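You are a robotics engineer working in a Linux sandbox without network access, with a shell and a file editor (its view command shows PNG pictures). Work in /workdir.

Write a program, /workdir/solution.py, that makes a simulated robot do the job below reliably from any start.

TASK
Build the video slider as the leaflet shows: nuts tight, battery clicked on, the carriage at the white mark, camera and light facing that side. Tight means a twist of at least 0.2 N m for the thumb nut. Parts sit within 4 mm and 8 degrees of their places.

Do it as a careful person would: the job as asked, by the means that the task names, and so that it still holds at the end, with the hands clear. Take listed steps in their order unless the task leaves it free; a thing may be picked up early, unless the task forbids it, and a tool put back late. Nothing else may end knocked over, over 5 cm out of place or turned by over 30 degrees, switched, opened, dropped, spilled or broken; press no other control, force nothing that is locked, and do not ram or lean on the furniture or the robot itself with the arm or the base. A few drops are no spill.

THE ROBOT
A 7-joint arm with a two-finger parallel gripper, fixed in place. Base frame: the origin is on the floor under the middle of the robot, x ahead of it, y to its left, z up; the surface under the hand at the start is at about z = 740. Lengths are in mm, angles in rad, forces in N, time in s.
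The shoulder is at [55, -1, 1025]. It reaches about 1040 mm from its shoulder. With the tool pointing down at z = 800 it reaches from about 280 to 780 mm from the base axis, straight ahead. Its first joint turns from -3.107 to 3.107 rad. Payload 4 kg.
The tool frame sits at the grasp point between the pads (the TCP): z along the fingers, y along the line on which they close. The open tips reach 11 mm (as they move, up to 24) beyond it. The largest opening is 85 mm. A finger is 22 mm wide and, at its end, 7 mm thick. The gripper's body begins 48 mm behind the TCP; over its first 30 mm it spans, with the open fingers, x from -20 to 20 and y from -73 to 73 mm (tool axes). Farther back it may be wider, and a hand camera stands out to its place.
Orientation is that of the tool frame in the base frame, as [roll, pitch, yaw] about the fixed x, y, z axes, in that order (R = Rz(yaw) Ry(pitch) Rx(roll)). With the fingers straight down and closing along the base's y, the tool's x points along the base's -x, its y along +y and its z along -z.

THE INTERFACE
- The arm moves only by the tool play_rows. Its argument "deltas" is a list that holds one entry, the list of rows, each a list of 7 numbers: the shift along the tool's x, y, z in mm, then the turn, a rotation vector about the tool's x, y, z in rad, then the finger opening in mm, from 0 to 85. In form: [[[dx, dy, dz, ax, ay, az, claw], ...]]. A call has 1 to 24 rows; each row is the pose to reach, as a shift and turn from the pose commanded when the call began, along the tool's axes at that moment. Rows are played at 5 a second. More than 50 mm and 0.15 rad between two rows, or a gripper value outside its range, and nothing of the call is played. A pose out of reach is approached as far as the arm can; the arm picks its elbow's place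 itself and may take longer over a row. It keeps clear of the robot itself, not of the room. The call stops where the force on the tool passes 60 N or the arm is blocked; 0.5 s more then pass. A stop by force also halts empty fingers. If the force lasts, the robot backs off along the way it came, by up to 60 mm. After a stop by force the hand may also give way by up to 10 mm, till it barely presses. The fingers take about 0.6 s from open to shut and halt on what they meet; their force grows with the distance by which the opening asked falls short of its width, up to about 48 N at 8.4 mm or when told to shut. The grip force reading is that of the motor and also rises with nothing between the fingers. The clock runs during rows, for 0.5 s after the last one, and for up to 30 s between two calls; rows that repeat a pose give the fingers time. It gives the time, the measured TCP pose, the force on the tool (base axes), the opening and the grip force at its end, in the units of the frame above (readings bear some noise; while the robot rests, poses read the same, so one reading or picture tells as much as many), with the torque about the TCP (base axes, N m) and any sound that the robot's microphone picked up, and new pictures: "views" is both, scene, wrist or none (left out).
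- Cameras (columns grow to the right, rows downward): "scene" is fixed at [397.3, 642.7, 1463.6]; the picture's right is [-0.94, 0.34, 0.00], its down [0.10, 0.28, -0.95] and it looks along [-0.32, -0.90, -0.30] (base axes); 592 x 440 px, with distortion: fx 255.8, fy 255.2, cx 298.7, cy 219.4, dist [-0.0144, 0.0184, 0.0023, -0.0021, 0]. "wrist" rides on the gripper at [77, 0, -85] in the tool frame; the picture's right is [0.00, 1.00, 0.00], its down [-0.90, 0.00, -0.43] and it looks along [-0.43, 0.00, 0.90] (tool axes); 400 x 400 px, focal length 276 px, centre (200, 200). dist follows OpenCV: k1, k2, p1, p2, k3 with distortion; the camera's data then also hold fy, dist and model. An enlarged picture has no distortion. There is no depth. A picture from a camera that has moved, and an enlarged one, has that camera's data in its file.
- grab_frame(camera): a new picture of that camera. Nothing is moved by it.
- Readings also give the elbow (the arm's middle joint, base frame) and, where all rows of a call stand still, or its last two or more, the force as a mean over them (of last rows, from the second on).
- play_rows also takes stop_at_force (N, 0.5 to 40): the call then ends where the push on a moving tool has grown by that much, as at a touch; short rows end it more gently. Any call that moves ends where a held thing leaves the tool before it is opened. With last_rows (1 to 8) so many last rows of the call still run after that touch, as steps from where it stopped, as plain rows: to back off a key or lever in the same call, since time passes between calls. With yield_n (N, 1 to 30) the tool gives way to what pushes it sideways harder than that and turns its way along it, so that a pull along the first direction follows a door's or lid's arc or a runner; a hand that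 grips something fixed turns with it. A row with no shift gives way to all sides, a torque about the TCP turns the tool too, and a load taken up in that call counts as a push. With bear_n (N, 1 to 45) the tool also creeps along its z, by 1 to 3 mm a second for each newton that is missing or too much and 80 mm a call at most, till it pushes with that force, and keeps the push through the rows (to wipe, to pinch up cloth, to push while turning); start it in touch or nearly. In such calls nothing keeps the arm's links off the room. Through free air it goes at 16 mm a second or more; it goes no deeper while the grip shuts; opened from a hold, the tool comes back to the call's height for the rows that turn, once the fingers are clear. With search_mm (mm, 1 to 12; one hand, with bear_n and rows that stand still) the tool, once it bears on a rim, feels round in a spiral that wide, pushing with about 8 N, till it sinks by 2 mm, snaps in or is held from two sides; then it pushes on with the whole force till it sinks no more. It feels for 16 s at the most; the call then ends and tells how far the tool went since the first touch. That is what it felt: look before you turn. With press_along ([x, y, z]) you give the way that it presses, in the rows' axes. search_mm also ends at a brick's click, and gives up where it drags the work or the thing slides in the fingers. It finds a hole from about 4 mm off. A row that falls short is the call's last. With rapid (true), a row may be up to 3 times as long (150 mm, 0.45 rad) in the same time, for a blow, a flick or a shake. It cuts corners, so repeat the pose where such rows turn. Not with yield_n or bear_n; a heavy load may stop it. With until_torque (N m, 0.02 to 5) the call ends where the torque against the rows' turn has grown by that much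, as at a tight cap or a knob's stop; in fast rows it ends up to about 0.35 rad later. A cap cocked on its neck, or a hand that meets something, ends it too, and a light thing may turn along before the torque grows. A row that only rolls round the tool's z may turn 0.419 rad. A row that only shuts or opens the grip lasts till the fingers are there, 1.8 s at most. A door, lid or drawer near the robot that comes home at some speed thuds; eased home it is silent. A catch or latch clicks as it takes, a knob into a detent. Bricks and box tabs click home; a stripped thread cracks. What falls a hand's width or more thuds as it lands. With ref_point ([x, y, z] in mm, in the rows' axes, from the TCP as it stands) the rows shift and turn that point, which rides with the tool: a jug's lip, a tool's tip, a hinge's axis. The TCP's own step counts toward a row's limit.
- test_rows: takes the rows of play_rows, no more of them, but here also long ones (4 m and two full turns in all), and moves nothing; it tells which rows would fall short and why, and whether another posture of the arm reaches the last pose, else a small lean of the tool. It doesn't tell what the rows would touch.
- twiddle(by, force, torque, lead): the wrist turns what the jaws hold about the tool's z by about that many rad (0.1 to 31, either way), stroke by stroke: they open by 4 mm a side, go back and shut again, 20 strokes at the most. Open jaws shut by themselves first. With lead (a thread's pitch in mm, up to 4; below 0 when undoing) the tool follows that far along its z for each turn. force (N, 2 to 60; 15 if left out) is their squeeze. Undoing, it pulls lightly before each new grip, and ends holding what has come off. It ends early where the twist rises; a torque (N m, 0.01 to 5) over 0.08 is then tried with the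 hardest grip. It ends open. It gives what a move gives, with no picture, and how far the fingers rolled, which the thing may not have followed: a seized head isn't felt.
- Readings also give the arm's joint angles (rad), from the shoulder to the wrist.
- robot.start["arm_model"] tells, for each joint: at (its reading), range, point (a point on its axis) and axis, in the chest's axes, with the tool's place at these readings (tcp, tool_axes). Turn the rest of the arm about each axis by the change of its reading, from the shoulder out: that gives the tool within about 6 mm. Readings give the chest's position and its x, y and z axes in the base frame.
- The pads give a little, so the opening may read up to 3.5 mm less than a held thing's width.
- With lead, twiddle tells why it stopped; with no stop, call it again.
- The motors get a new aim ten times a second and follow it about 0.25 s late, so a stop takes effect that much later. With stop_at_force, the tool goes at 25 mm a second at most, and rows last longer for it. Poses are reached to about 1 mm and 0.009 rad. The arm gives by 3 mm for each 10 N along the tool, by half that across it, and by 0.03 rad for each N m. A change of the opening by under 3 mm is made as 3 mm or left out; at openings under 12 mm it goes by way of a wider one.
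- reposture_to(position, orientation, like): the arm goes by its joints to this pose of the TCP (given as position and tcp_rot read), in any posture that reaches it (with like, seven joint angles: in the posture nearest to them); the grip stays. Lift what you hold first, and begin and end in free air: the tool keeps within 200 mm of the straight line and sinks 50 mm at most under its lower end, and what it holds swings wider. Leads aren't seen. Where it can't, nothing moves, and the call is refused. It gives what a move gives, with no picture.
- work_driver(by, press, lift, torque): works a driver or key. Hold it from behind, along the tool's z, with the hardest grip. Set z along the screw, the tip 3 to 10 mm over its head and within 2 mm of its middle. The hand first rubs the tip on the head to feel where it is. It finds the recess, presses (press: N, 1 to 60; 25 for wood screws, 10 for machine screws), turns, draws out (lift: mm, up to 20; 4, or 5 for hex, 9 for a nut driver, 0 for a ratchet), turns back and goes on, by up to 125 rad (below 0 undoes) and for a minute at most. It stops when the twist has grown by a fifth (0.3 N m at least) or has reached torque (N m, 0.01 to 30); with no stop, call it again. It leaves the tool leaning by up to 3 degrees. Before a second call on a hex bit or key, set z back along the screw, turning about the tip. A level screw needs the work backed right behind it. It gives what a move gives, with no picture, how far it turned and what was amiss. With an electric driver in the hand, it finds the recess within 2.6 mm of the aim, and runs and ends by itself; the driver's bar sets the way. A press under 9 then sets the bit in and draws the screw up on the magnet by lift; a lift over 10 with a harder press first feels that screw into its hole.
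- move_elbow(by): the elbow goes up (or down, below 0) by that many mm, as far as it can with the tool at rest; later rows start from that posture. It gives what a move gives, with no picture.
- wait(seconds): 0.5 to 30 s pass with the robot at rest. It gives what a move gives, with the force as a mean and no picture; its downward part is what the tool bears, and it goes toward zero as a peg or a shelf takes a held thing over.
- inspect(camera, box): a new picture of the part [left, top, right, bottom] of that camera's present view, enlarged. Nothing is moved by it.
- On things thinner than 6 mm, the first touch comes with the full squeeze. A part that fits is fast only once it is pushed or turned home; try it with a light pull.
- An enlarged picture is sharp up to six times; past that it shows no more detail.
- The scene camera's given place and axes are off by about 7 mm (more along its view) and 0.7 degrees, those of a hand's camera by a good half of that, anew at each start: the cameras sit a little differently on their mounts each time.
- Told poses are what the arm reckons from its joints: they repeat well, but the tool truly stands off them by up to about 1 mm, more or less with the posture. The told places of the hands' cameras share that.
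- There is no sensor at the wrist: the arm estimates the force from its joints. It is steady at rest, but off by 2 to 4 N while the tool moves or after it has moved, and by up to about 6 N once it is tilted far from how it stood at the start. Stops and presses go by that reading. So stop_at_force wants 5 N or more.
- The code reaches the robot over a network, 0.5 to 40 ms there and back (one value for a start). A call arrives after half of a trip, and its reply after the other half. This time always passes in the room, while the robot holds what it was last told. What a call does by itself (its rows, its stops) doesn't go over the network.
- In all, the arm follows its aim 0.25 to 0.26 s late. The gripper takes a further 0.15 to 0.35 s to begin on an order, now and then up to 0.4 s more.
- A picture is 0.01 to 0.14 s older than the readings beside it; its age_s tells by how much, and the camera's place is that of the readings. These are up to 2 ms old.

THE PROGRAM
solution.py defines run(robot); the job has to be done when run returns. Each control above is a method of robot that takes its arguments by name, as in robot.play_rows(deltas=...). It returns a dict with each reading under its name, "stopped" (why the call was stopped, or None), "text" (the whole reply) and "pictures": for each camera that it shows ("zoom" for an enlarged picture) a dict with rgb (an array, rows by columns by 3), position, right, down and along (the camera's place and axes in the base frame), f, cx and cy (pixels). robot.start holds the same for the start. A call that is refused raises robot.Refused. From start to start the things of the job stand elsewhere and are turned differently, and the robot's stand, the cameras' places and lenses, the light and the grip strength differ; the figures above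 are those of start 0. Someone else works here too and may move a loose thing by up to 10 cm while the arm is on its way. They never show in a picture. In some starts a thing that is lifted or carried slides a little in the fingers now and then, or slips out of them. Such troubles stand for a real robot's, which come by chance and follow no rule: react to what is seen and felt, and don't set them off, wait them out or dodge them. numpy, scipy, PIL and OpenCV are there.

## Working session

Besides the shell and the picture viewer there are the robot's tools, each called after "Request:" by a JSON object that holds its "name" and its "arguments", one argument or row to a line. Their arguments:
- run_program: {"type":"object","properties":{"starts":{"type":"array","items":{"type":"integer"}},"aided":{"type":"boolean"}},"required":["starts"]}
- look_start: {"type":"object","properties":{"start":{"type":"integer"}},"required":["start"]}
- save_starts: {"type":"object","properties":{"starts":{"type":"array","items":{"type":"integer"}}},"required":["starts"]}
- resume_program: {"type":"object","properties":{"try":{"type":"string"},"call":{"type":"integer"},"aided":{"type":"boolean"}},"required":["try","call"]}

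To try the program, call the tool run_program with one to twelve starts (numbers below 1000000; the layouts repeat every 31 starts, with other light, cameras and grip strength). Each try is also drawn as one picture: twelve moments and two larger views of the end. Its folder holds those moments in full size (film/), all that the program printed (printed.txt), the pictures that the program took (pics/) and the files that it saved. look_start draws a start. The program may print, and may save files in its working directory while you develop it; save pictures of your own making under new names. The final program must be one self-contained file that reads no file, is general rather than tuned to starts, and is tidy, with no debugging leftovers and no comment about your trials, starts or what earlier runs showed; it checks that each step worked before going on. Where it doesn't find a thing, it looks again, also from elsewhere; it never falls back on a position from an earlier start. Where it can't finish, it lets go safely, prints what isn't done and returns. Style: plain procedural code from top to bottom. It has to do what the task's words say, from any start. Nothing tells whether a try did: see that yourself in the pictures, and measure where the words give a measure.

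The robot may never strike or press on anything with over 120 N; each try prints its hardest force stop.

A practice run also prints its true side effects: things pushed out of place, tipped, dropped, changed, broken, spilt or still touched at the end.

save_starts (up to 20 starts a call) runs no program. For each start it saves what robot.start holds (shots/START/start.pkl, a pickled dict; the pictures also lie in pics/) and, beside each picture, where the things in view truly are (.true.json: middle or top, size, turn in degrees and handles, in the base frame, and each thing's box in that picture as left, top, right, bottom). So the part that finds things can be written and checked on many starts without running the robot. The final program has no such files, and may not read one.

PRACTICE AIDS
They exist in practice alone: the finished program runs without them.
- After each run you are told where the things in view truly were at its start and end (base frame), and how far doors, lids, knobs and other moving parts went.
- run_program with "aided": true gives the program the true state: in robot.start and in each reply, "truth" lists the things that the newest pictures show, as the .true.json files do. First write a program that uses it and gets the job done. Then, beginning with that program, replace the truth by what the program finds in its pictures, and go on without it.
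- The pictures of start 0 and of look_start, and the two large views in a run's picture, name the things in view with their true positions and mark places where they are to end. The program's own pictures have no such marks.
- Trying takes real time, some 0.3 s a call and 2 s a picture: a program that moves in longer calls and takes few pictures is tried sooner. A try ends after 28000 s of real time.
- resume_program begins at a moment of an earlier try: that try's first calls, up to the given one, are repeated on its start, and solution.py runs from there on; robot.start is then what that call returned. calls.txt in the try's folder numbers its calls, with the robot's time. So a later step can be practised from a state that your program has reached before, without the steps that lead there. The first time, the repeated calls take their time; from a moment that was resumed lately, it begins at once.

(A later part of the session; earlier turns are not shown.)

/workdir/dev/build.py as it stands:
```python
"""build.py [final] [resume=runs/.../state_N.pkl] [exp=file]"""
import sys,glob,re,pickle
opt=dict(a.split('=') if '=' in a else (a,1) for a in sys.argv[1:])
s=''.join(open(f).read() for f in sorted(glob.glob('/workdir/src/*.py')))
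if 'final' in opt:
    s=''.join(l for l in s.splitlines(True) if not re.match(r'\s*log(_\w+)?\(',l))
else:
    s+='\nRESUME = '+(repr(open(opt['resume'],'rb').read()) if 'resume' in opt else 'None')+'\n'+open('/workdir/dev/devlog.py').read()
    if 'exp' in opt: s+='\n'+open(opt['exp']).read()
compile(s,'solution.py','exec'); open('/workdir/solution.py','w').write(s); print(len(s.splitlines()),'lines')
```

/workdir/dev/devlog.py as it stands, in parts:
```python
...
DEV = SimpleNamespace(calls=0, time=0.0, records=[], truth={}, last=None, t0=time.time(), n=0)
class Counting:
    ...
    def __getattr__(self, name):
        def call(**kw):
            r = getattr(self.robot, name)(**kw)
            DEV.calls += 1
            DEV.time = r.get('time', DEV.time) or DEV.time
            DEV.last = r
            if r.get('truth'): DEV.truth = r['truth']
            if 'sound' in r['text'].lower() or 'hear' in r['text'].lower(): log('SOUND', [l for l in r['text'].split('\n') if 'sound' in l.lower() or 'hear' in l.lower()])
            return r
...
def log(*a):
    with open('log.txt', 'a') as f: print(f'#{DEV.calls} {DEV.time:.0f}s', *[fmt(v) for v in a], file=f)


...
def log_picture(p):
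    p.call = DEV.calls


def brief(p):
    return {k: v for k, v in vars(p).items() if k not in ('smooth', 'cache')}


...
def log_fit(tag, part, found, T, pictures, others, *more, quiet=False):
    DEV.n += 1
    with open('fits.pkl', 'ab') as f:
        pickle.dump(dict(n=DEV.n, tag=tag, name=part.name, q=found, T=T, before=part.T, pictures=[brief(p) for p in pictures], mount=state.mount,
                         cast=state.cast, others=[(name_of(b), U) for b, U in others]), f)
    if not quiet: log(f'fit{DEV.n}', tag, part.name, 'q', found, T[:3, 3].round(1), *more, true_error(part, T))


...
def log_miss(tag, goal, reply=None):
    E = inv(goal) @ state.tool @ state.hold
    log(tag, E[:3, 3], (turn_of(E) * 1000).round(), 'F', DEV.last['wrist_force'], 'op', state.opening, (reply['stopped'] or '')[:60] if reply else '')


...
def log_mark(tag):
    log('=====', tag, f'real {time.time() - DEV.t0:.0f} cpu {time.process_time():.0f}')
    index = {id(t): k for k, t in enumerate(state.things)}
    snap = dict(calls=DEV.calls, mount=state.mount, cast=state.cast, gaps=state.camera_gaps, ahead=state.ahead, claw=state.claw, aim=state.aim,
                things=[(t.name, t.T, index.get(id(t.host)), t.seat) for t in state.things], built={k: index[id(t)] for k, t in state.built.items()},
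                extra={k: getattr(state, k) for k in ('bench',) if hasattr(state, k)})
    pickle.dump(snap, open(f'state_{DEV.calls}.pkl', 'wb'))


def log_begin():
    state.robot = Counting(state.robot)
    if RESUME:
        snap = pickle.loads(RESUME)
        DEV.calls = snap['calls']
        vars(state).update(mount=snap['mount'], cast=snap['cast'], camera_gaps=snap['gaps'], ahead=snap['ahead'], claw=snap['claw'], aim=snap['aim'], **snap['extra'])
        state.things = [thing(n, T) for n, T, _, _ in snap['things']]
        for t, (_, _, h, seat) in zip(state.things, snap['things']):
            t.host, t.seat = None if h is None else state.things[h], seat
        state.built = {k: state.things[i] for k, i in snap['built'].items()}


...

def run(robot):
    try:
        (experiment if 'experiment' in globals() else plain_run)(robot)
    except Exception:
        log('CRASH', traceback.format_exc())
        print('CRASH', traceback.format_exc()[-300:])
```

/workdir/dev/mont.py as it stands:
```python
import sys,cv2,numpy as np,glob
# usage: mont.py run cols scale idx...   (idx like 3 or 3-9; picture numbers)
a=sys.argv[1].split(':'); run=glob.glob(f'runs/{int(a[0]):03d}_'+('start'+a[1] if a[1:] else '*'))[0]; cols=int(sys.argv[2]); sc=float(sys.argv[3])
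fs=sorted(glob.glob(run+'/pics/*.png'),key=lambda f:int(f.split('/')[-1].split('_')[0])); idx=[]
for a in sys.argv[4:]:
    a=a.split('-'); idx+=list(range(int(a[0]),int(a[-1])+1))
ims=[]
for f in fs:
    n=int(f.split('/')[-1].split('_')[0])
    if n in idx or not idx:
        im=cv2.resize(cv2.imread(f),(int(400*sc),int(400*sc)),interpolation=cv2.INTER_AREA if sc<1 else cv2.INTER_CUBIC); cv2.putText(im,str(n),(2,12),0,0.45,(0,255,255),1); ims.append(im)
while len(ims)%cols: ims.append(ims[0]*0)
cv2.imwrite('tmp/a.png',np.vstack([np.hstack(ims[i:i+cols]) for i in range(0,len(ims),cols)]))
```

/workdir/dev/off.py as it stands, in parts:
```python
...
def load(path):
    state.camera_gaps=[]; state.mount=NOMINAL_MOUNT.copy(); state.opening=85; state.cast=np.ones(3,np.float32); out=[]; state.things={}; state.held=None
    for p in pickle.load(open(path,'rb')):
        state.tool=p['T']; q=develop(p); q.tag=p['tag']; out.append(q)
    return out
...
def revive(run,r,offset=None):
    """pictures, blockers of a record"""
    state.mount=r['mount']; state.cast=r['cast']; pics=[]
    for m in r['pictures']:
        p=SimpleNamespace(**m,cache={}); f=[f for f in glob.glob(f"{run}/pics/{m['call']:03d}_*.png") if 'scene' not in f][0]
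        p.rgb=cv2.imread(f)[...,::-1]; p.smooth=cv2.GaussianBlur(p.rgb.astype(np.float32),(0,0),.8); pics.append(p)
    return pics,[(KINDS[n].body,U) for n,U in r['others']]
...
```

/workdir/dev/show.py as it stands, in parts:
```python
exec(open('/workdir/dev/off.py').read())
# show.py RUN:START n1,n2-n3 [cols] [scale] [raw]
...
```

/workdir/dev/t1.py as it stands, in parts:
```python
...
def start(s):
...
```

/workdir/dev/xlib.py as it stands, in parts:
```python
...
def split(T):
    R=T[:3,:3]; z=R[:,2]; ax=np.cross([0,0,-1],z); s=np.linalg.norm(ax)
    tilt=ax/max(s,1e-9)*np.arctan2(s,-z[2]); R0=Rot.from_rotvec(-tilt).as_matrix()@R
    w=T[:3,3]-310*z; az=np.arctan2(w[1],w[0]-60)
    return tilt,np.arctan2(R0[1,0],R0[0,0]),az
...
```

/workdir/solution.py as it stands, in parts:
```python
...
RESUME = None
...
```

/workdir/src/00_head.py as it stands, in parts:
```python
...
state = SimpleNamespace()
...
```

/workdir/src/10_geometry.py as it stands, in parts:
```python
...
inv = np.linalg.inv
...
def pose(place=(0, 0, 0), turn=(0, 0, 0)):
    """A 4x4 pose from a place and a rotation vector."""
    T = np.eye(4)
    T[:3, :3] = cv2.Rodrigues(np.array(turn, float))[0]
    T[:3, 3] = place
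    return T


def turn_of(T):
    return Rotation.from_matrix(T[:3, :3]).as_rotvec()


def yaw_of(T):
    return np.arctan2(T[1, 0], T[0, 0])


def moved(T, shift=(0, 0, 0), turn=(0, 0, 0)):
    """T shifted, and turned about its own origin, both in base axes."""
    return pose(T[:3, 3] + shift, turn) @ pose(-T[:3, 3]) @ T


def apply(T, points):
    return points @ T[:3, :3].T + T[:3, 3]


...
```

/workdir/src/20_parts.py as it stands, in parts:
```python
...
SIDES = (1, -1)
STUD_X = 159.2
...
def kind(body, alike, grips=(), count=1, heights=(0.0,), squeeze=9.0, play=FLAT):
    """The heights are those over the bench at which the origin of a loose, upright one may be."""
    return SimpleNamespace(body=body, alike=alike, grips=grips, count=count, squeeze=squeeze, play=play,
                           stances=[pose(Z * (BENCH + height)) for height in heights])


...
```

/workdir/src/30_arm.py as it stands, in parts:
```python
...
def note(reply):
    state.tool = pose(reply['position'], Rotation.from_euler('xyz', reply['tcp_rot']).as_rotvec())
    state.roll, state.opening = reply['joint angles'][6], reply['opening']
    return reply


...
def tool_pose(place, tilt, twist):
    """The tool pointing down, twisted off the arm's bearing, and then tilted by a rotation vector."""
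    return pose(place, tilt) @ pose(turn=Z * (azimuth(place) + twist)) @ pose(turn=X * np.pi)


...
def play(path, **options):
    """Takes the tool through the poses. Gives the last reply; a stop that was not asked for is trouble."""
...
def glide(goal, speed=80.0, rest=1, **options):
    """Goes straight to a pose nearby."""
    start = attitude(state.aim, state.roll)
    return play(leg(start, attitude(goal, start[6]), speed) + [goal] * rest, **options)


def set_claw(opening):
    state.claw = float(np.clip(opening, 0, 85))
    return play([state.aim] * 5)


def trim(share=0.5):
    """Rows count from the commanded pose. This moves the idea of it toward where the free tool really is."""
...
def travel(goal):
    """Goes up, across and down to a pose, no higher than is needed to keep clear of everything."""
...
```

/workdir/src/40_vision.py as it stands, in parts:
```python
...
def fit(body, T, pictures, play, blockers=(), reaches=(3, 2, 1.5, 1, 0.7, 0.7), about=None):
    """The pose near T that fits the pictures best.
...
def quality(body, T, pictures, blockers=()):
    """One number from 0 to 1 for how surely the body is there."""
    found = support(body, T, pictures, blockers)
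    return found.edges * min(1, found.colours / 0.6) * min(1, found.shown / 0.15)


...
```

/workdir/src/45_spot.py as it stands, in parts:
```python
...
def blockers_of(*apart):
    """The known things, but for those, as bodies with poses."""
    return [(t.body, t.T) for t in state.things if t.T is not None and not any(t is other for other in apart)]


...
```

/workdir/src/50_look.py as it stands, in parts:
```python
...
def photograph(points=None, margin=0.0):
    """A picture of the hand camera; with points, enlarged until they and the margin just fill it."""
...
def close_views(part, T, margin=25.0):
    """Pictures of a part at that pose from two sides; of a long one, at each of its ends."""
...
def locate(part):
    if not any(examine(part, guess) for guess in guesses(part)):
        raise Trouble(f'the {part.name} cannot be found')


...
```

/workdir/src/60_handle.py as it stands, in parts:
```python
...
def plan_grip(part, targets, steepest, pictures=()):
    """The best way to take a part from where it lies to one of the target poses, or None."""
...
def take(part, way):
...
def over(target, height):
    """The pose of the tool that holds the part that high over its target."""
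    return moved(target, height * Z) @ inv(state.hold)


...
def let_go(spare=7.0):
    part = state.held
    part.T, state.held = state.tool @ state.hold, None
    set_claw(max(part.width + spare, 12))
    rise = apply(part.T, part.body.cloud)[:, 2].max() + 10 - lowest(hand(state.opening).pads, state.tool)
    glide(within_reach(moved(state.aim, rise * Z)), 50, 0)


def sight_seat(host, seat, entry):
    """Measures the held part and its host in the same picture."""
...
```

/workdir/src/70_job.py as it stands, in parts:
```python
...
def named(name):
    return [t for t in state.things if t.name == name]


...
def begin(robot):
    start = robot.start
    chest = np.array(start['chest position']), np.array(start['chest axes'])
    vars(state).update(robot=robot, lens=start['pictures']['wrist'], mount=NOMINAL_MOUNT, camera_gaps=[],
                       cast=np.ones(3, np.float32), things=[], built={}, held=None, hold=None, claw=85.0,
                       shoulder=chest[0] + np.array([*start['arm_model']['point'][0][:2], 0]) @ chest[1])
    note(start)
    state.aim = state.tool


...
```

View /workdir/tmp/a.png

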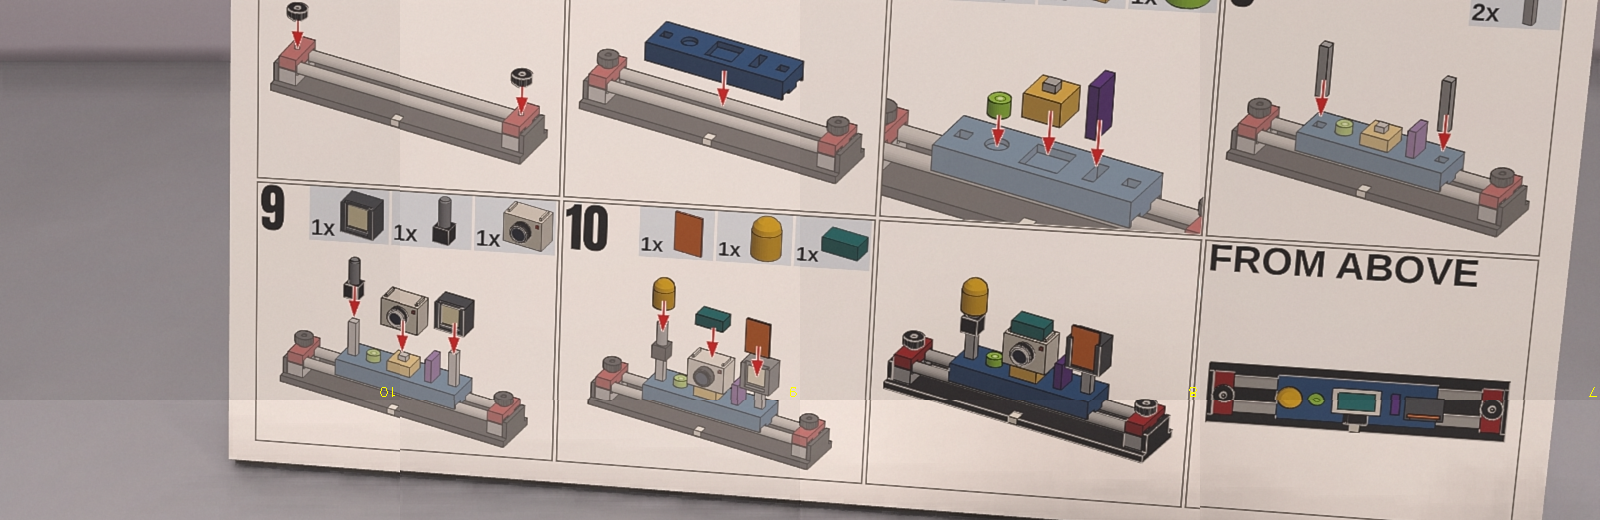

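```bash
cd /workdir && cat > dev/e1.py <<'E'
def experiment(robot):
    begin(robot); log_begin()
    base = state.built['base']
    for side in SIDES:
        part = next(t for t in named('nut') if t.host is None)
        locate(part)
        way = plan_grip(part, [base.T @ pose((side*STUD_X,0,49)) @ S for S in part.kind.alike], 0.1)
        seat = inv(base.T) @ way.target
        take(part, way)
        travel(over(base.T @ seat, 11.5 + 18))
        sight_seat(base, seat, 11.5)
        goal = base.T @ seat
        glide(over(goal, 14), 50, 2); trim(); log_miss('above', goal)
        r = glide(over(goal, 0), 20, stop_at_force=6); log_miss('landed', goal, r)
        photograph(apply(goal, part.body.cloud), 25)
        for k in range(6):
            r = note(state.robot.twiddle(by=(3 if k == 0 else 25), lead=1.0, torque=0.35))
            log(r['text']); log({k: v for k, v in r.items() if k not in ('text', 'pictures', 'truth')})
            log_miss('twiddled', goal, r)
            photograph(apply(goal, part.body.cloud), 25)
            if r['stopped']: break
        state.aim = state.tool
        let_go()
        part.host, part.seat = base, seat
        close_views(part, goal)
        log_mark('nut')
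        break
E
python3 dev/build.py resume=runs/009_start0/state_206.pkl exp=dev/e1.py
```

```text
1598 lines
```

Request:
{"name": "resume_program", "arguments": {
  "try": "009_start0",
  "call": 206,
  "aided": true
}}

```text
start 0: the program ran to its end; ended at 369 s after 0 calls; force stops 0; side effects: none; picture: runs/010_start0/film.png
truly, at the start (base frame, mm): slider base middle [486.0, -421.0, 770.0], turned -137.0 degrees; rod saddle middle [578.0, -96.0, 750.0], turned -48.0 degrees; slider rod middle [291.0, -274.0, 759.0], turned -135.0 degrees; rod clamp middle [513.0, -232.0, 748.0], turned -38.0 degrees; rod saddle middle [488.0, -115.0, 750.0], turned 146.0 degrees; slider rod middle [324.0, -308.0, 759.0], turned -135.0 degrees; rod clamp middle [621.0, -131.0, 748.0], turned 147.0 degrees; carriage middle [415.0, -349.0, 753.0], turned -140.0 degrees; bubble level middle [598.0, -416.0, 748.0], turned 23.0 degrees; camera riser middle [719.0, -299.0, 756.0], turned -44.0 degrees; mini camera middle [294.0, -661.0, 764.0], turned -38.0 degrees; accessory post middle [150.0, -516.0, 780.0], turned -115.0 degrees; accessory post middle [123.0, -575.0, 780.0], turned -115.0 degrees; memory drive middle [402.0, -637.0, 766.0], turned 178.0 degrees; microphone middle [558.0, -503.0, 770.0], turned 178.0 degrees; windscreen middle [377.0, -769.0, 761.0], turned -9.0 degrees
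truly, at the end (base frame, mm): slider base middle [486.0, -421.0, 770.0], turned -137.0 degrees; rod saddle middle [602.0, -313.0, 762.0], turned -137.0 degrees; slider rod middle [498.0, -435.0, 772.0], turned -137.0 degrees; rod clamp middle [371.0, -530.0, 781.0], turned -137.0 degrees; rod saddle middle [370.0, -530.0, 762.0], turned -137.0 degrees; slider rod middle [473.0, -408.0, 772.0], turned -137.0 degrees; rod clamp middle [602.0, -312.0, 781.0], turned -137.0 degrees; carriage middle [415.0, -349.0, 753.0], turned -140.0 degrees; camera riser middle [719.0, -299.0, 756.0], turned -44.0 degrees; mini camera middle [294.0, -661.0, 764.0], turned -38.0 degrees; accessory post middle [150.0, -516.0, 780.0], turned -115.0 degrees; accessory post middle [123.0, -575.0, 780.0], turned -115.0 degrees; memory drive middle [402.0, -637.0, 766.0], turned 178.0 degrees; microphone middle [558.0, -503.0, 770.0], turned 178.0 degrees; windscreen middle [377.0, -769.0, 761.0], turned -9.0 degrees; cube light middle [260.0, -562.0, 762.0], turned 127.0 degrees
CRASH 573, in experiment
    begin(robot); log_begin()
    ~~~~~^^^^^^^
  File "solution.py", line 1430, in begin
    vars(state).update(robot=robot, lens=start['pictures']['wrist'], mount=NOMINAL_MOUNT, camera_gaps=[],
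                                         ~~~~~~~~~~~~~~~~~^^^^^^^^^
KeyError: 'wrist'
```

```bash
cd /workdir && ls runs/010_start0 runs/010_start0/pics; tail -3 runs/010_start0/calls.txt; python3 - <<'E'
import re
s=open('dev/devlog.py').read()
s=s.replace('''def log_begin():
    state.robot = Counting(state.robot)
    if RESUME:
        snap = pickle.loads(RESUME)
        DEV.calls = snap['calls']
''','''def log_begin():
    if RESUME:
        snap = pickle.loads(RESUME)
''')
s=s.replace('''def run(robot):
    try:
''','''def run(robot):
    robot = Counting(robot)
    if RESUME:
        DEV.calls = pickle.loads(RESUME)['calls']
        log('resume keys', list(robot.start), os.getcwd(), os.path.exists('/workdir/runs'))
        robot.start = {'arm_model': {'point': [[60, 0, 0]]}, **robot.start, 'pictures': robot.grab_frame(camera='wrist')['pictures']}
    try:
''')
open('dev/devlog.py','w').write(s)
import pickle
print(pickle.load(open('shots/0/start.pkl','rb'))['arm_model']['point'][0])
E
python3 dev/build.py resume=runs/009_start0/state_206.pkl exp=dev/e1.py
```

```text
runs/010_start0:
calls.txt
film
film.png
log.txt
printed.txt
solution.py
204 365.4 s play_rows
205 367.7 s play_rows
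206 368.8 s play_rows
[60.0, 0.0, -128.4]
1601 linesls: cannot access 'runs/010_start0/pics': No such file or directory
```

Request:
{"name": "resume_program", "arguments": {
  "try": "009_start0",
  "call": 206,
  "aided": true
}}

```text
start 0: the program ran to its end; ended at 605 s after 34 calls; force stops 0; side effects: none; picture: runs/011_start0/film.png
truly, at the start (base frame, mm): slider base middle [486.0, -421.0, 770.0], turned -137.0 degrees; rod saddle middle [578.0, -96.0, 750.0], turned -48.0 degrees; slider rod middle [291.0, -274.0, 759.0], turned -135.0 degrees; rod clamp middle [513.0, -232.0, 748.0], turned -38.0 degrees; rod saddle middle [488.0, -115.0, 750.0], turned 146.0 degrees; slider rod middle [324.0, -308.0, 759.0], turned -135.0 degrees; rod clamp middle [621.0, -131.0, 748.0], turned 147.0 degrees; carriage middle [415.0, -349.0, 753.0], turned -140.0 degrees; bubble level middle [598.0, -416.0, 748.0], turned 23.0 degrees; camera riser middle [719.0, -299.0, 756.0], turned -44.0 degrees; mini camera middle [294.0, -661.0, 764.0], turned -38.0 degrees; accessory post middle [150.0, -516.0, 780.0], turned -115.0 degrees; accessory post middle [123.0, -575.0, 780.0], turned -115.0 degrees; memory drive middle [402.0, -637.0, 766.0], turned 178.0 degrees; microphone middle [558.0, -503.0, 770.0], turned 178.0 degrees; windscreen middle [377.0, -769.0, 761.0], turned -9.0 degrees
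truly, at the end (base frame, mm): slider base middle [486.0, -421.0, 770.0], turned -137.0 degrees; rod saddle middle [602.0, -313.0, 762.0], turned -137.0 degrees; slider rod middle [498.0, -435.0, 772.0], turned -137.0 degrees; rod clamp middle [371.0, -530.0, 780.0], turned -137.0 degrees; rod saddle middle [370.0, -530.0, 762.0], turned -137.0 degrees; slider rod middle [474.0, -408.0, 772.0], turned -137.0 degrees; rod clamp middle [602.0, -312.0, 781.0], turned -137.0 degrees; carriage middle [415.0, -349.0, 753.0], turned -140.0 degrees; bubble level middle [598.0, -416.0, 748.0], turned 23.0 degrees; camera riser middle [719.0, -299.0, 756.0], turned -44.0 degrees; mini camera middle [294.0, -661.0, 764.0], turned -38.0 degrees; accessory post middle [150.0, -516.0, 780.0], turned -115.0 degrees; accessory post middle [123.0, -575.0, 780.0], turned -115.0 degrees; memory drive middle [402.0, -637.0, 766.0], turned 178.0 degrees; microphone middle [558.0, -503.0, 770.0], turned 178.0 degrees; windscreen middle [377.0, -769.0, 761.0], turned -9.0 degrees
```

```bash
cd /workdir && cat runs/011_start0/log.txt; tail -3 runs/011_start0/calls.txt; ls runs/011_start0/pics
```

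```text
#206 0s resume keys (stopped text time position tcp_rot wrist_force torque opening gripper_force joint angles elbow joints allow a turn about the tool's z of chest position chest axes truth pictures arm_model) /workdir/runs/011_start0 True
#213 383s fit1 examine nut q 0.85 [545.5 -172 740.8] (0.85) 
#213 383s plan nut cost 0.00 width 26 spare 15 tcp [-0 0 27.52] tilt 0.00 0.00 roll 0.96 -0.30 stretch 518 623
#216 388s fit2 refit nut q 0.78 [545.6 -172 740.7] 1.00 [0.06 -0.05 -0.08] 
#218 392s grip nut opening 26.80 width 26
#219 392s fit3 hold 0.67 [-0.03 -0 0.18] [0 7 -0] | loose 0.65 [-0.37 -0.02 0.63] [0 13 -0]
#223 401s fit4 hold 0.77 [-0.12 -0.02 0.11] [0 3 -0] | loose 0.78 [-0.63 -0.03 0.76] [1 0 -0]
#223 401s fit5 host base q 0.72 [485.6 -420 739.2] 0.19 [0.57 0.89 -0.09] [-0.49 0.92 -0.58]
#224 402s above [-0.7 0.44 14.77] [4 1 -1] F (1.60 -1.90 -1.20) op 26.80 
#225 404s landed [0.04 0.37 7.17] [4 1 -1] F (2.30 -2.10 2.40) op 26.80 stopped in row 5: the force on the tool changed by as much a
#227 421s time: 420.8
position: [369.9, -530.2, 822.2]
tcp_rot: [3.128, 0.01, -2.246]
wrist_force: [1.7, -1.6, -0.6]
mean force: [1.88, -1.65, -0.71]
torque: [0.3, 0.33, 0.11]
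opening: 40.8
gripper_force: 0.0
joint angles: [-1.044, 0.935, 0.007, 1.107, -0.01, 1.115, -1.194]
elbow: [225.9, -295.1, 1274.0]
chest position: [-0.1, 0.0, 1024.8]
chest axes: [[1.0, 0.0, 0.0], [0.0, 1.0, 0.0], [0.0, 0.0, 1.0]]
fingers rolled: 3.002
strokes: 3
#227 421s {'stopped': None, 'time': 420.8, 'position': [369.9, -530.2, 822.2], 'tcp_rot': [3.128, 0.01, -2.246], 'wrist_force': [1.7, -1.6, -0.6], 'mean force': [1.88, -1.65, -0.71], 'torque': [0.3, 0.33, 0.11], 'opening': 40.8, 'gripper_force': 0.0, 'joint angles': [-1.044, 0.935, 0.007, 1.107, -0.01, 1.115, -1.194], 'elbow': [225.9, -295.1, 1274.0], 'chest position': [-0.1, 0.0, 1024.8], 'chest axes': [[1.0, 0.0, 0.0], [0.0, 1.0, 0.0], [0.0, 0.0, 1.0]], 'fingers rolled': 3.002, 'strokes': 3}
#227 421s twiddled [0.71 0.01 6.57] [-9 3 -905] F (1.70 -1.60 -0.60) op 40.80 
#229 482s time: 482.5
position: [370.3, -530.8, 821.1]
tcp_rot: [3.124, -0.017, 2.113]
wrist_force: [0.6, -0.7, -1.5]
mean force: [0.4, -0.66, -1.41]
torque: [0.18, 0.07, 0.22]
opening: 38.7
gripper_force: 0.0
joint angles: [-0.723, 1.03, 0.773, 1.119, -0.695, 1.26, -2.717]
elbow: [327.9, -245.1, 1236.9]
chest position: [-0.1, 0.0, 1024.8]
chest axes: [[1.0, 0.0, 0.0], [0.0, 1.0, 0.0], [0.0, 0.0, 1.0]]
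fingers rolled: 14.486
strokes: 6
#229 482s {'stopped': None, 'time': 482.5, 'position': [370.3, -530.8, 821.1], 'tcp_rot': [3.124, -0.017, 2.113], 'wrist_force': [0.6, -0.7, -1.5], 'mean force': [0.4, -0.66, -1.41], 'torque': [0.18, 0.07, 0.22], 'opening': 38.7, 'gripper_force': 0.0, 'joint angles': [-0.723, 1.03, 0.773, 1.119, -0.695, 1.26, -2.717], 'elbow': [327.9, -245.1, 1236.9], 'chest position': [-0.1, 0.0, 1024.8], 'chest axes': [[1.0, 0.0, 0.0], [0.0, 1.0, 0.0], [0.0, 0.0, 1.0]], 'fingers rolled': 14.486, 'strokes': 6}
#229 482s twiddled [0.94 0.65 5.49] [-30 17 -2829] F (0.60 -0.70 -1.50) op 38.70 
#231 555s time: 554.7
position: [370.0, -530.2, 818.9]
tcp_rot: [3.126, -0.005, 2.108]
wrist_force: [0.4, -0.4, 0.1]
mean force: [0.33, -0.52, 0.11]
torque: [0.0, 0.24, 0.09]
opening: 38.7
gripper_force: 0.0
joint angles: [-0.702, 1.035, 0.812, 1.145, -0.733, 1.248, -2.697]
elbow: [334.0, -240.8, 1236.0]
chest position: [-0.1, 0.0, 1024.8]
chest axes: [[1.0, 0.0, 0.0], [0.0, 1.0, 0.0], [0.0, 0.0, 1.0]]
fingers rolled: 15.708
strokes: 6
#231 555s {'stopped': None, 'time': 554.7, 'position': [370.0, -530.2, 818.9], 'tcp_rot': [3.126, -0.005, 2.108], 'wrist_force': [0.4, -0.4, 0.1], 'mean force': [0.33, -0.52, 0.11], 'torque': [0.0, 0.24, 0.09], 'opening': 38.7, 'gripper_force': 0.0, 'joint angles': [-0.702, 1.035, 0.812, 1.145, -0.733, 1.248, -2.697], 'elbow': [334.0, -240.8, 1236.0], 'chest position': [-0.1, 0.0, 1024.8], 'chest axes': [[1.0, 0.0, 0.0], [0.0, 1.0, 0.0], [0.0, 0.0, 1.0]], 'fingers rolled': 15.708, 'strokes': 6}
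#231 555s twiddled [0.64 0.54 3.28] [-12 17 -2834] F (0.40 -0.40 0.10) op 38.70 
#233 595s time: 594.8
position: [369.6, -529.9, 818.1]
tcp_rot: [3.136, 0.017, -2.784]
wrist_force: [-0.3, -1.0, 0.2]
mean force: [-0.32, -0.8, 0.2]
torque: [0.11, 0.13, 0.14]
opening: 38.7
gripper_force: 0.0
joint angles: [-0.813, 0.967, 0.527, 1.147, -0.492, 1.15, -1.435]
elbow: [295.0, -257.0, 1260.9]
chest position: [-0.1, 0.0, 1024.8]
chest axes: [[1.0, 0.0, 0.0], [0.0, 1.0, 0.0], [0.0, 0.0, 1.0]]
fingers rolled: 4.782
strokes: 4
stopped: the twist at the wrist rose to the torque asked for
#233 595s {'stopped': 'the twist at the wrist rose to the torque asked for', 'time': 594.8, 'position': [369.6, -529.9, 818.1], 'tcp_rot': [3.136, 0.017, -2.784], 'wrist_force': [-0.3, -1.0, 0.2], 'mean force': [-0.32, -0.8, 0.2], 'torque': [0.11, 0.13, 0.14], 'opening': 38.7, 'gripper_force': 0.0, 'joint angles': [-0.813, 0.967, 0.527, 1.147, -0.492, 1.15, -1.435], 'elbow': [295.0, -257.0, 1260.9], 'chest position': [-0.1, 0.0, 1024.8], 'chest axes': [[1.0, 0.0, 0.0], [0.0, 1.0, 0.0], [0.0, 0.0, 1.0]], 'fingers rolled': 4.782, 'strokes': 4}
#233 595s twiddled [0.54 0.19 2.47] [7 7 -1443] F (-0.30 -1.00 0.20) op 38.70 the twist at the wrist rose to the torque asked for
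#240 605s ===== nut real 368 cpu 2
238 601.7 s inspect
239 605.3 s play_rows
240 605.3 s inspect
242_wrist.json
242_wrist.png
245_zoom.json
245_zoom.png
248_zoom.json
248_zoom.png
252_zoom.json
252_zoom.png
255_zoom.json
255_zoom.png
259_zoom.json
259_zoom.png
262_zoom.json
262_zoom.png
265_zoom.json
265_zoom.png
268_zoom.json
268_zoom.png
271_zoom.json
271_zoom.png
274_zoom.json
274_zoom.png
278_zoom.json
278_zoom.png
280_zoom.json
280_zoom.png
```

```bash
cd /workdir && python3 dev/mont.py 11 4 0.9 255-280; ls runs/009_start0/pics | tail -3; cat runs/011_start0/printed.txt | tail
```

```text
230_zoom.png
234_zoom.json
234_zoom.png
```

View /workdir/tmp/a.png

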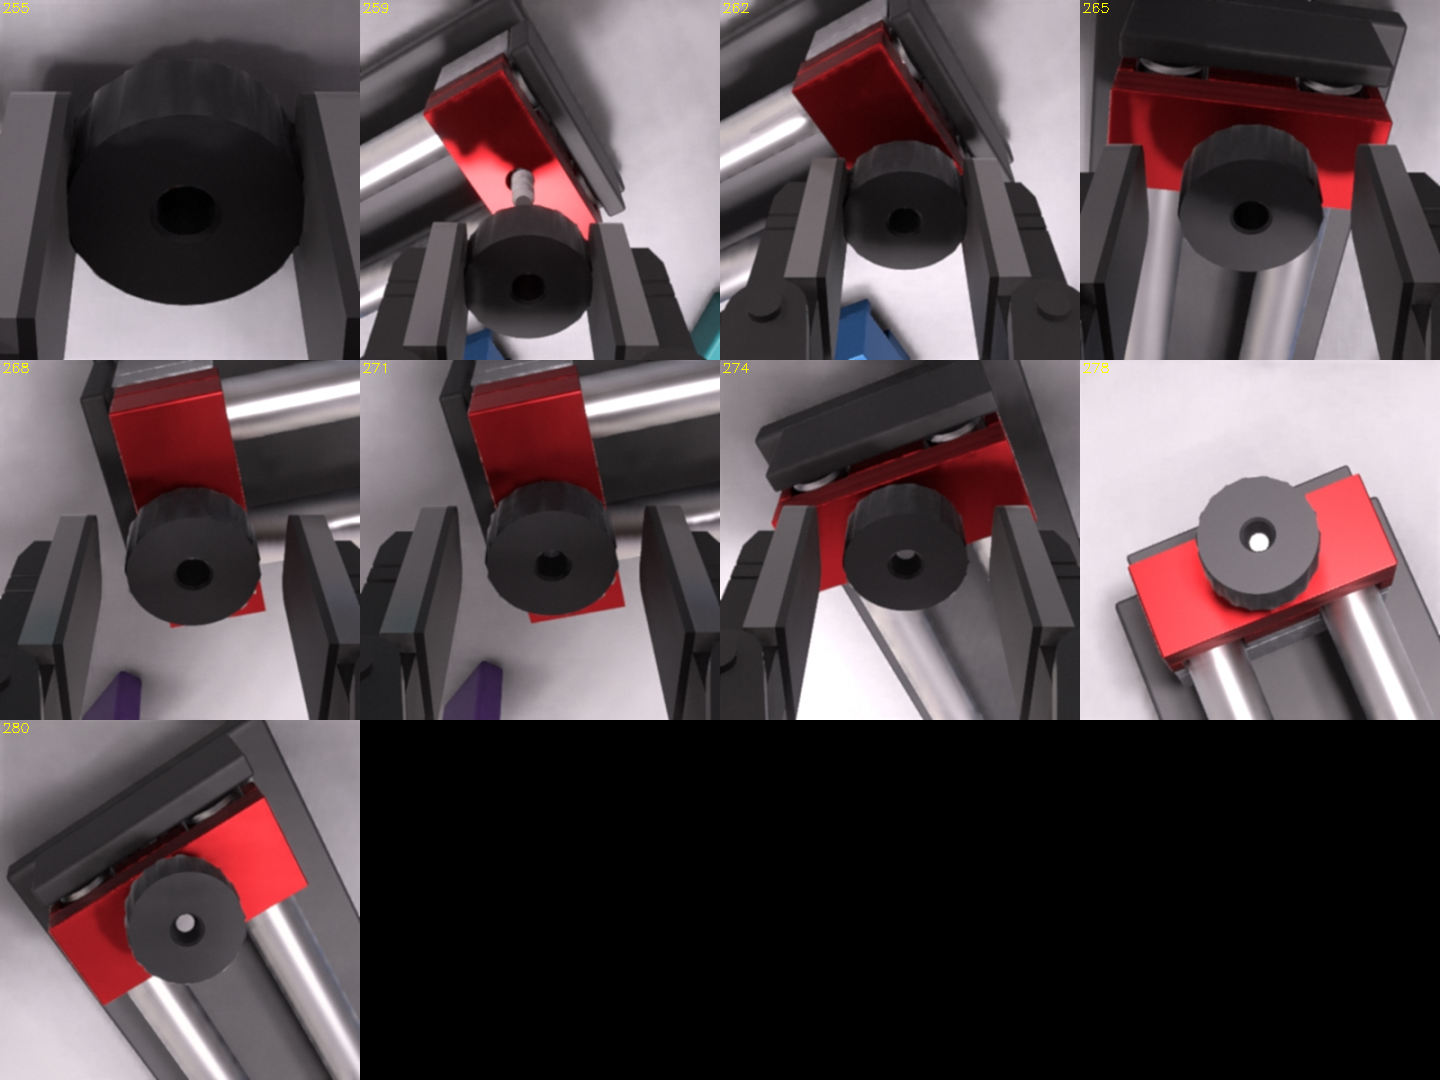

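```bash
cd /workdir && python3 - <<'E'
s=open('dev/devlog.py').read()
s=s.replace("            DEV.last = r\n","            DEV.last = r if 'wrist_force' in r else DEV.last\n            DEV.pics += len(r.get('pictures') or ())\n")
s=s.replace("n=0)","n=0, pics=0)").replace("p.call = DEV.calls","p.call, p.index, p.folder = DEV.calls, DEV.pics - 1, os.getcwd()")
s=s.replace("extra={k: getattr(state, k) for k in ('bench',) if hasattr(state, k)})","overview=[brief(p) for p in getattr(state, 'overview', [])], extra={})")
s=s.replace("        state.built = {k","""        state.overview = []
        for m in snap.get('overview', []):
            files = sorted((f for f in os.listdir(m['folder'] + '/pics') if f.endswith('.png') and not f.startswith('000_')), key=lambda f: int(f.split('_')[0]))
            state.overview.append(SimpleNamespace(**m, cache={}, smooth=cv2.GaussianBlur(cv2.imread(m['folder'] + '/pics/' + files[m['index']])[..., ::-1].astype(np.float32), (0, 0), .8)))
        state.built = {k""")
s=s.replace("        log('resume keys', list(robot.start), os.getcwd(), os.path.exists('/workdir/runs'))\n","")
open('dev/devlog.py','w').write(s)
s=open('dev/off.py').read()
s=s.replace("""f=[f for f in glob.glob(f"{run}/pics/{m['call']:03d}_*.png") if 'scene' not in f][0]""","""f=sorted((f for f in glob.glob(m.get('folder',run)+'/pics/*.png') if '/000_' not in f),key=lambda f:int(f.split('/')[-1].split('_')[0]))[m['index']]""")
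open('dev/off.py','w').write(s)
E
cat > dev/e2.py <<'E'
def experiment(robot):
    begin(robot); log_begin()
    base = state.built['base']
    part = next(t for t in named('nut') if t.host is base)
    log('joints', robot.start['joint angles'])
    goal = base.T @ part.seat
    pics = close_views(part, goal)
    log(DEV.truth)
    T = fit(part.body, goal, pics, (3,3,3,.02,.02,.01), blockers_of(part))
    log_fit('nut', part, quality(part.body, T, pics, blockers_of(part)), T, pics, blockers_of(part), (inv(base.T)@T)[:3,3])
    log('joints', DEV.last['joint angles'])
    G = tool_pose(T[:3,3] + Z*27.5, (0,0,0), 1.5)
    set_claw(40); travel(moved(G, 25*Z)); glide(G); trim()
    log('joints', DEV.last['joint angles'])
    for k in range(4):
        r = play([state.aim @ pose(turn=Z*0.02)]*3); log('free', k, r['torque'], round(yaw_of(state.tool),3)*100)
    set_claw(0)
    for k in range(22):
        r = play([state.aim @ pose(turn=Z*(0.012 if k < 10 else 0.04))]*3); log('turn', k, r['torque'], yaw_of(state.tool)*100, yaw_of(state.aim)*100, r['opening'], r['joint angles'][6]*100)
        if k % 3 == 0: photograph(apply(T, part.body.cloud), 3)
    set_claw(40); glide(moved(state.aim, 30*Z))
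E
python3 dev/build.py resume=runs/011_start0/state_240.pkl exp=dev/e2.py
```

```text
1599 lines
```

Request:
{"name": "resume_program", "arguments": {
  "try": "011_start0",
  "call": 240,
  "aided": true
}}

```text
start 0: the program ran to its end; ended at 661 s after 46 calls; force stops 0; side effects: none; picture: runs/012_start0/film.png
truly, at the start (base frame, mm): slider base middle [486.0, -421.0, 770.0], turned -137.0 degrees; rod saddle middle [578.0, -96.0, 750.0], turned -48.0 degrees; slider rod middle [291.0, -274.0, 759.0], turned -135.0 degrees; rod clamp middle [513.0, -232.0, 748.0], turned -38.0 degrees; rod saddle middle [488.0, -115.0, 750.0], turned 146.0 degrees; slider rod middle [324.0, -308.0, 759.0], turned -135.0 degrees; rod clamp middle [621.0, -131.0, 748.0], turned 147.0 degrees; carriage middle [415.0, -349.0, 753.0], turned -140.0 degrees; bubble level middle [598.0, -416.0, 748.0], turned 23.0 degrees; camera riser middle [719.0, -299.0, 756.0], turned -44.0 degrees; mini camera middle [294.0, -661.0, 764.0], turned -38.0 degrees; accessory post middle [150.0, -516.0, 780.0], turned -115.0 degrees; accessory post middle [123.0, -575.0, 780.0], turned -115.0 degrees; memory drive middle [402.0, -637.0, 766.0], turned 178.0 degrees; microphone middle [558.0, -503.0, 770.0], turned 178.0 degrees; windscreen middle [377.0, -769.0, 761.0], turned -9.0 degrees
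truly, at the end (base frame, mm): slider base middle [486.0, -421.0, 770.0], turned -137.0 degrees; rod saddle middle [602.0, -313.0, 762.0], turned -137.0 degrees; slider rod middle [498.0, -435.0, 772.0], turned -137.0 degrees; rod clamp middle [371.0, -530.0, 780.0], turned -140.0 degrees; rod saddle middle [370.0, -530.0, 762.0], turned -137.0 degrees; slider rod middle [474.0, -408.0, 772.0], turned -137.0 degrees; rod clamp middle [602.0, -313.0, 781.0], turned -138.0 degrees; carriage middle [415.0, -349.0, 753.0], turned -140.0 degrees; bubble level middle [598.0, -416.0, 748.0], turned 23.0 degrees; camera riser middle [719.0, -299.0, 756.0], turned -44.0 degrees; mini camera middle [294.0, -661.0, 764.0], turned -38.0 degrees; accessory post middle [150.0, -516.0, 780.0], turned -115.0 degrees; accessory post middle [123.0, -575.0, 780.0], turned -115.0 degrees; memory drive middle [402.0, -637.0, 766.0], turned 178.0 degrees; microphone middle [558.0, -503.0, 770.0], turned 178.0 degrees; cube light middle [260.0, -562.0, 762.0], turned 127.0 degrees
```

```bash
cd /workdir && cut -c1-1500 runs/012_start0/log.txt
```

```text
#241 0s joints (-0.93 0.97 0.51 0.82 -0.58 1.54 -1.61)
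#245 613s ({'name': 'slider base', 'centre': [486.0, -421.0, 770.0], 'size': [356.0, 80.0, 60.0], 'yaw': -137.0, 'tilt': 0, 'foot_top_z': [740.0, 800.0]} {'name': 'rod saddle', 'centre': [602.0, -313.0, 762.0], 'size': [24.0, 59.0, 20.0], 'yaw': -137.0, 'tilt': 0, 'foot_top_z': [752.0, 772.0]} {'name': 'slider rod', 'centre': [498.0, -435.0, 772.0], 'size': [342.0, 15.0, 15.0], 'yaw': -137.0, 'tilt': 0, 'foot_top_z': [765.0, 780.0]} {'name': 'rod clamp', 'centre': [371.0, -530.0, 780.0], 'size': [24.0, 59.0, 16.0], 'yaw': -137.0, 'tilt': 0, 'foot_top_z': [772.0, 788.0]} {'name': 'rod saddle', 'centre': [370.0, -530.0, 762.0], 'size': [24.0, 59.0, 20.0], 'yaw': -137.0, 'tilt': 0, 'foot_top_z': [752.0, 772.0]} {'name': 'slider rod', 'centre': [474.0, -408.0, 772.0], 'size': [342.0, 15.0, 15.0], 'yaw': -137.0, 'tilt': 0, 'foot_top_z': [765.0, 780.0]} {'name': 'rod clamp', 'centre': [602.0, -312.0, 781.0], 'size': [24.0, 59.0, 16.0], 'yaw': -137.0, 'tilt': 0, 'foot_top_z': [773.0, 789.0]} {'name': 'carriage', 'centre': [415.0, -349.0, 753.0], 'size': [190.0, 59.0, 26.0], 'yaw': -140.0, 'tilt': 0, 'foot_top_z': [740.0, 766.0]} {'name': 'bubble level', 'centre': [598.0, -416.0, 748.0], 'size': [20.0, 20.0, 16.0], 'yaw': 23.0, 'tilt': 0, 'foot_top_z': [740.0, 756.0]} {'name': 'camera riser', 'centre': [719.0, -299.0, 756.0], 'size': [36.0, 36.0, 32.0], 'yaw': -44.0, 'tilt': 0, 'foot_top_z': [740.0, 772.0]} {'name': 'mini camera', 'centre': [294.0, -661.0, 764.0], 'size': [58.0, 49.0
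#245 613s fit1 nut nut q 0.91 [370.3 -529.5 788.3] [158.85 0.8 49.6] 
#245 613s joints (-0.92 0.92 0.48 0.93 -0.55 1.46 -1.46)
#249 626s joints (-1.11 0.94 -0.15 1.13 0.13 1.08 1.42)
#250 627s free 0 (0.14 0.37 0.22) 44.20
#251 628s free 1 (0.29 0.36 0.18) 42.40
#252 629s free 2 (0.41 0.42 0.13) 40.00
#253 630s free 3 (0.47 0.23 0.04) 38.40
#255 633s turn 0 (0.30 0.37 0.32) 37.40 36.72 25.60 134.40
#257 634s turn 1 (0.37 0.31 0.36) 35.90 35.52 25.60 133.20
#258 635s turn 2 (0.57 0.38 0.36) 34.70 34.32 25.60 132.30
#259 637s turn 3 (0.18 0.23 0.29) 33.30 33.12 25.60 130.90
#261 638s turn 4 (0.19 0.17 0.31) 32.80 31.92 25.60 130.60
#262 639s turn 5 (0.13 0.17 0.34) 31.60 30.72 25.60 129.50
#263 640s turn 6 (0.26 0.28 0.39) 30.40 29.52 25.60 128.30
#265 642s turn 7 (0.22 0.27 0.36) 29.20 28.32 25.60 127.20
#266 643s turn 8 (0.29 0.27 0.43) 28.00 27.12 25.60 126.40
#267 644s turn 9 (0.55 0.22 0.36) 26.70 25.92 25.60 125.30
#269 645s turn 10 (0.46 0.22 0.47) 22.70 21.92 25.60 121.80
#270 646s turn 11 (0.13 0.23 0.46) 19.00 17.92 25.60 118.70
#271 647s turn 12 (0.33 -0.21 0.38) 15.20 13.92 25.60 115.50
#273 648s turn 13 (0.38 0.16 0.43) 11.20 9.92 25.60 111.90
#274 649s turn 14 (0.62 0.14 0.47) 7.20 5.92 26.00 108.60
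#275 650s turn 15 (0.67 0.13 0.47) 3.30 1.92 26.00 105.20
#277 652s turn 16 (0.35 -0.01 0.58) -0.90 -2.08 26.00 101.60
#278 653s turn 17 (0.40 0.07 0.41) -4.90 -6.08 26.00 98.10
#279 654s turn 18 (0.75 0.18 0.44) -8.70 -10.08 26.00 94.80
#281 655s turn 19 (0.66 0.24 0.41) -12.70 -14.08 26.00 91.50
#282 656s turn 20 (0.40 -0.12 0.46) -16.60 -18.08 26.00 88.00
#283 657s turn 21 (0.23 0.08 0.47) -20.60 -22.08 26.00 84.50
```

```bash
cd /workdir && python3 dev/mont.py 12 4 0.9 && python3 -c "
import cv2,numpy as np
im=cv2.imread('tmp/a.png'); cv2.imwrite('tmp/a.png',(255*(im/255.)**0.5).astype(np.uint8))"
```

```text
(no output)
```

View /workdir/tmp/a.png

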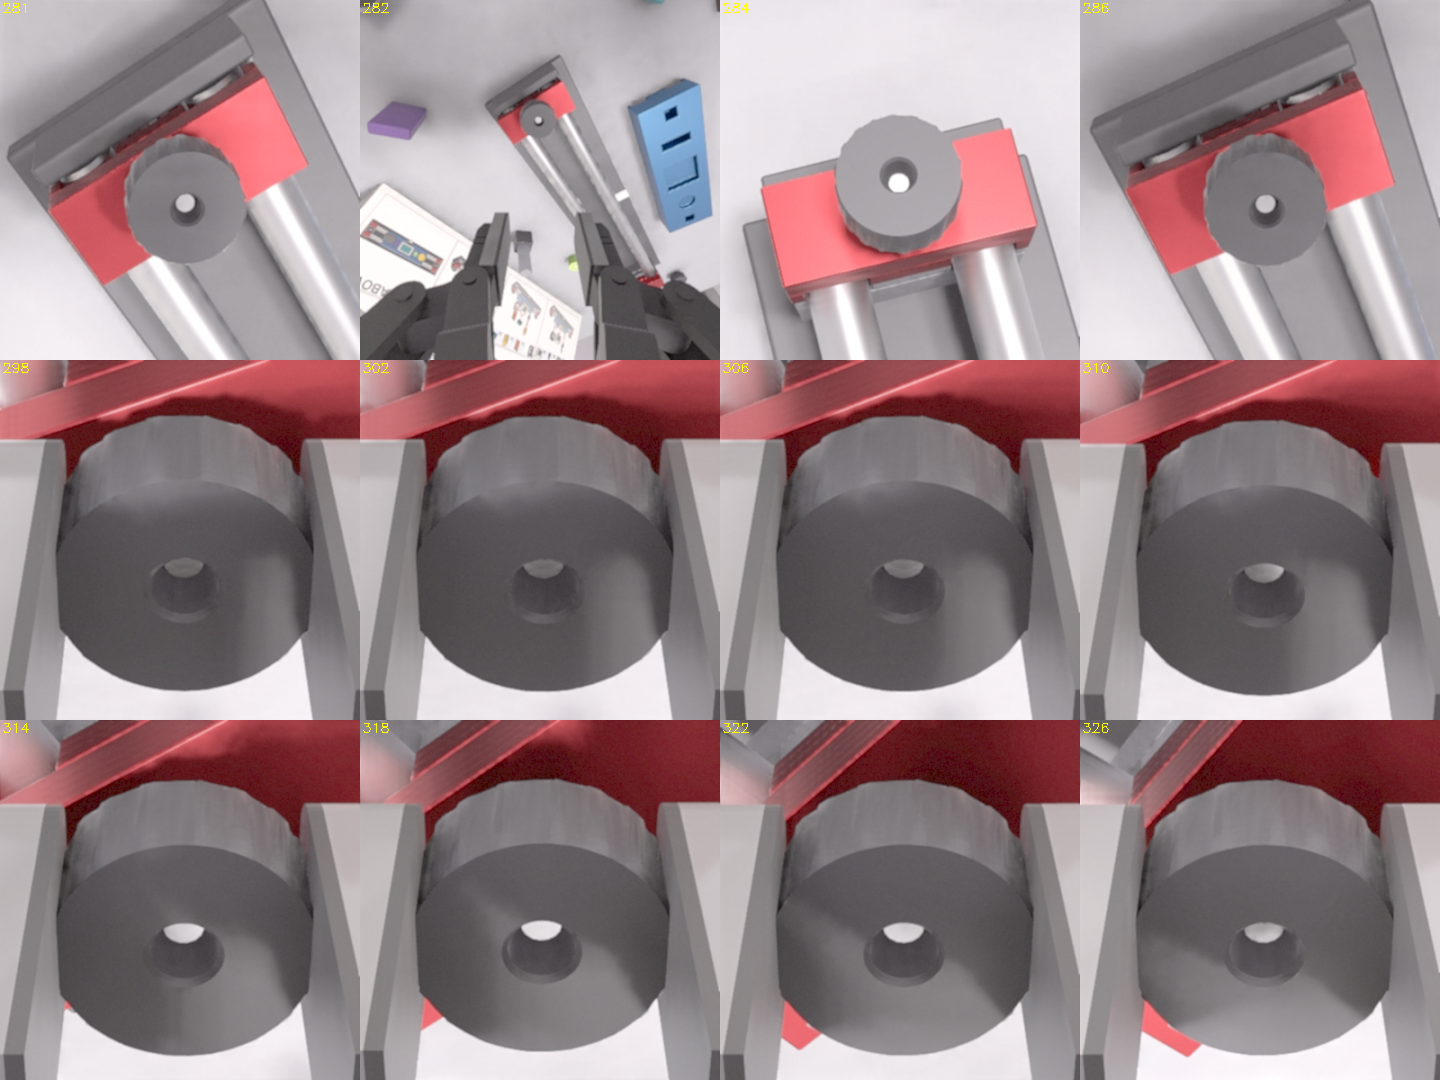

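```bash
cd /workdir && sed -n 2p runs/012_start0/log.txt | grep -o "'name': '[a-z ]*'" | tr '\n' ' '; python3 - <<'E'
s=open('dev/e2.py').read()
s=s.replace("    log(DEV.truth)\n","").replace("(0,0,0), 1.5)","(0,0,0), 2.6)")
a=s.index("    for k in range(4):")
s=s[:a]+'''    for rep in range(2):
        for k in range(4):
            r = play([state.aim @ pose(turn=Z*0.1)]*3); log('free', k, r['torque'][2], turn_of(inv(state.tool)@state.aim)[2]/0.03)
        set_claw(0)
        for k in range(20):
            r = play([state.aim @ pose(turn=Z*0.1)]+[state.aim @ pose(turn=Z*0.2)]*3); log('turn', k, r['torque'][2], turn_of(inv(state.tool)@state.aim)[2]/0.03, r['opening'], r['wrist_force'])
            if k % 4 == 0: photograph(apply(T, part.body.cloud), 20)
        set_claw(40); glide(G); trim()
    glide(moved(state.aim, 30*Z))
'''
open('dev/e2.py','w').write(s)
E
python3 dev/build.py resume=runs/011_start0/state_240.pkl exp=dev/e2.py
```

```text
'name': 'slider base' 'name': 'rod saddle' 'name': 'slider rod' 'name': 'rod clamp' 'name': 'rod saddle' 'name': 'slider rod' 'name': 'rod clamp' 'name': 'carriage' 'name': 'bubble level' 'name': 'camera riser' 'name': 'mini camera' 'name': 'accessory post' 'name': 'accessory post' 'name': 'memory drive' 'name': 'microphone' 'name': 'windscreen' 1600 lines
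```

Request:
{"name": "resume_program", "arguments": {
  "try": "011_start0",
  "call": 240,
  "aided": true
}}

```text
start 0: the program ran to its end; ended at 691 s after 75 calls; force stops 0; side effects: none; picture: runs/013_start0/film.png
truly, at the start (base frame, mm): slider base middle [486.0, -421.0, 770.0], turned -137.0 degrees; rod saddle middle [578.0, -96.0, 750.0], turned -48.0 degrees; slider rod middle [291.0, -274.0, 759.0], turned -135.0 degrees; rod clamp middle [513.0, -232.0, 748.0], turned -38.0 degrees; rod saddle middle [488.0, -115.0, 750.0], turned 146.0 degrees; slider rod middle [324.0, -308.0, 759.0], turned -135.0 degrees; rod clamp middle [621.0, -131.0, 748.0], turned 147.0 degrees; carriage middle [415.0, -349.0, 753.0], turned -140.0 degrees; bubble level middle [598.0, -416.0, 748.0], turned 23.0 degrees; camera riser middle [719.0, -299.0, 756.0], turned -44.0 degrees; mini camera middle [294.0, -661.0, 764.0], turned -38.0 degrees; accessory post middle [150.0, -516.0, 780.0], turned -115.0 degrees; accessory post middle [123.0, -575.0, 780.0], turned -115.0 degrees; memory drive middle [402.0, -637.0, 766.0], turned 178.0 degrees; microphone middle [558.0, -503.0, 770.0], turned 178.0 degrees; windscreen middle [377.0, -769.0, 761.0], turned -9.0 degrees
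truly, at the end (base frame, mm): slider base middle [486.0, -421.0, 770.0], turned -137.0 degrees; rod saddle middle [602.0, -313.0, 762.0], turned -137.0 degrees; slider rod middle [498.0, -435.0, 772.0], turned -137.0 degrees; rod clamp middle [371.0, -530.0, 780.0], turned -139.0 degrees; rod saddle middle [370.0, -530.0, 762.0], turned -137.0 degrees; slider rod middle [474.0, -409.0, 772.0], turned -137.0 degrees; rod clamp middle [602.0, -313.0, 781.0], turned -138.0 degrees; carriage middle [415.0, -349.0, 753.0], turned -140.0 degrees; bubble level middle [598.0, -416.0, 748.0], turned 23.0 degrees; camera riser middle [719.0, -299.0, 756.0], turned -44.0 degrees; mini camera middle [294.0, -661.0, 764.0], turned -38.0 degrees; memory drive middle [402.0, -637.0, 766.0], turned 178.0 degrees; microphone middle [558.0, -503.0, 770.0], turned 178.0 degrees; windscreen middle [377.0, -769.0, 761.0], turned -9.0 degrees; cube light middle [260.0, -562.0, 762.0], turned 127.0 degrees; thumb nut middle [627.0, -212.0, 748.0], turned 136.0 degrees
```

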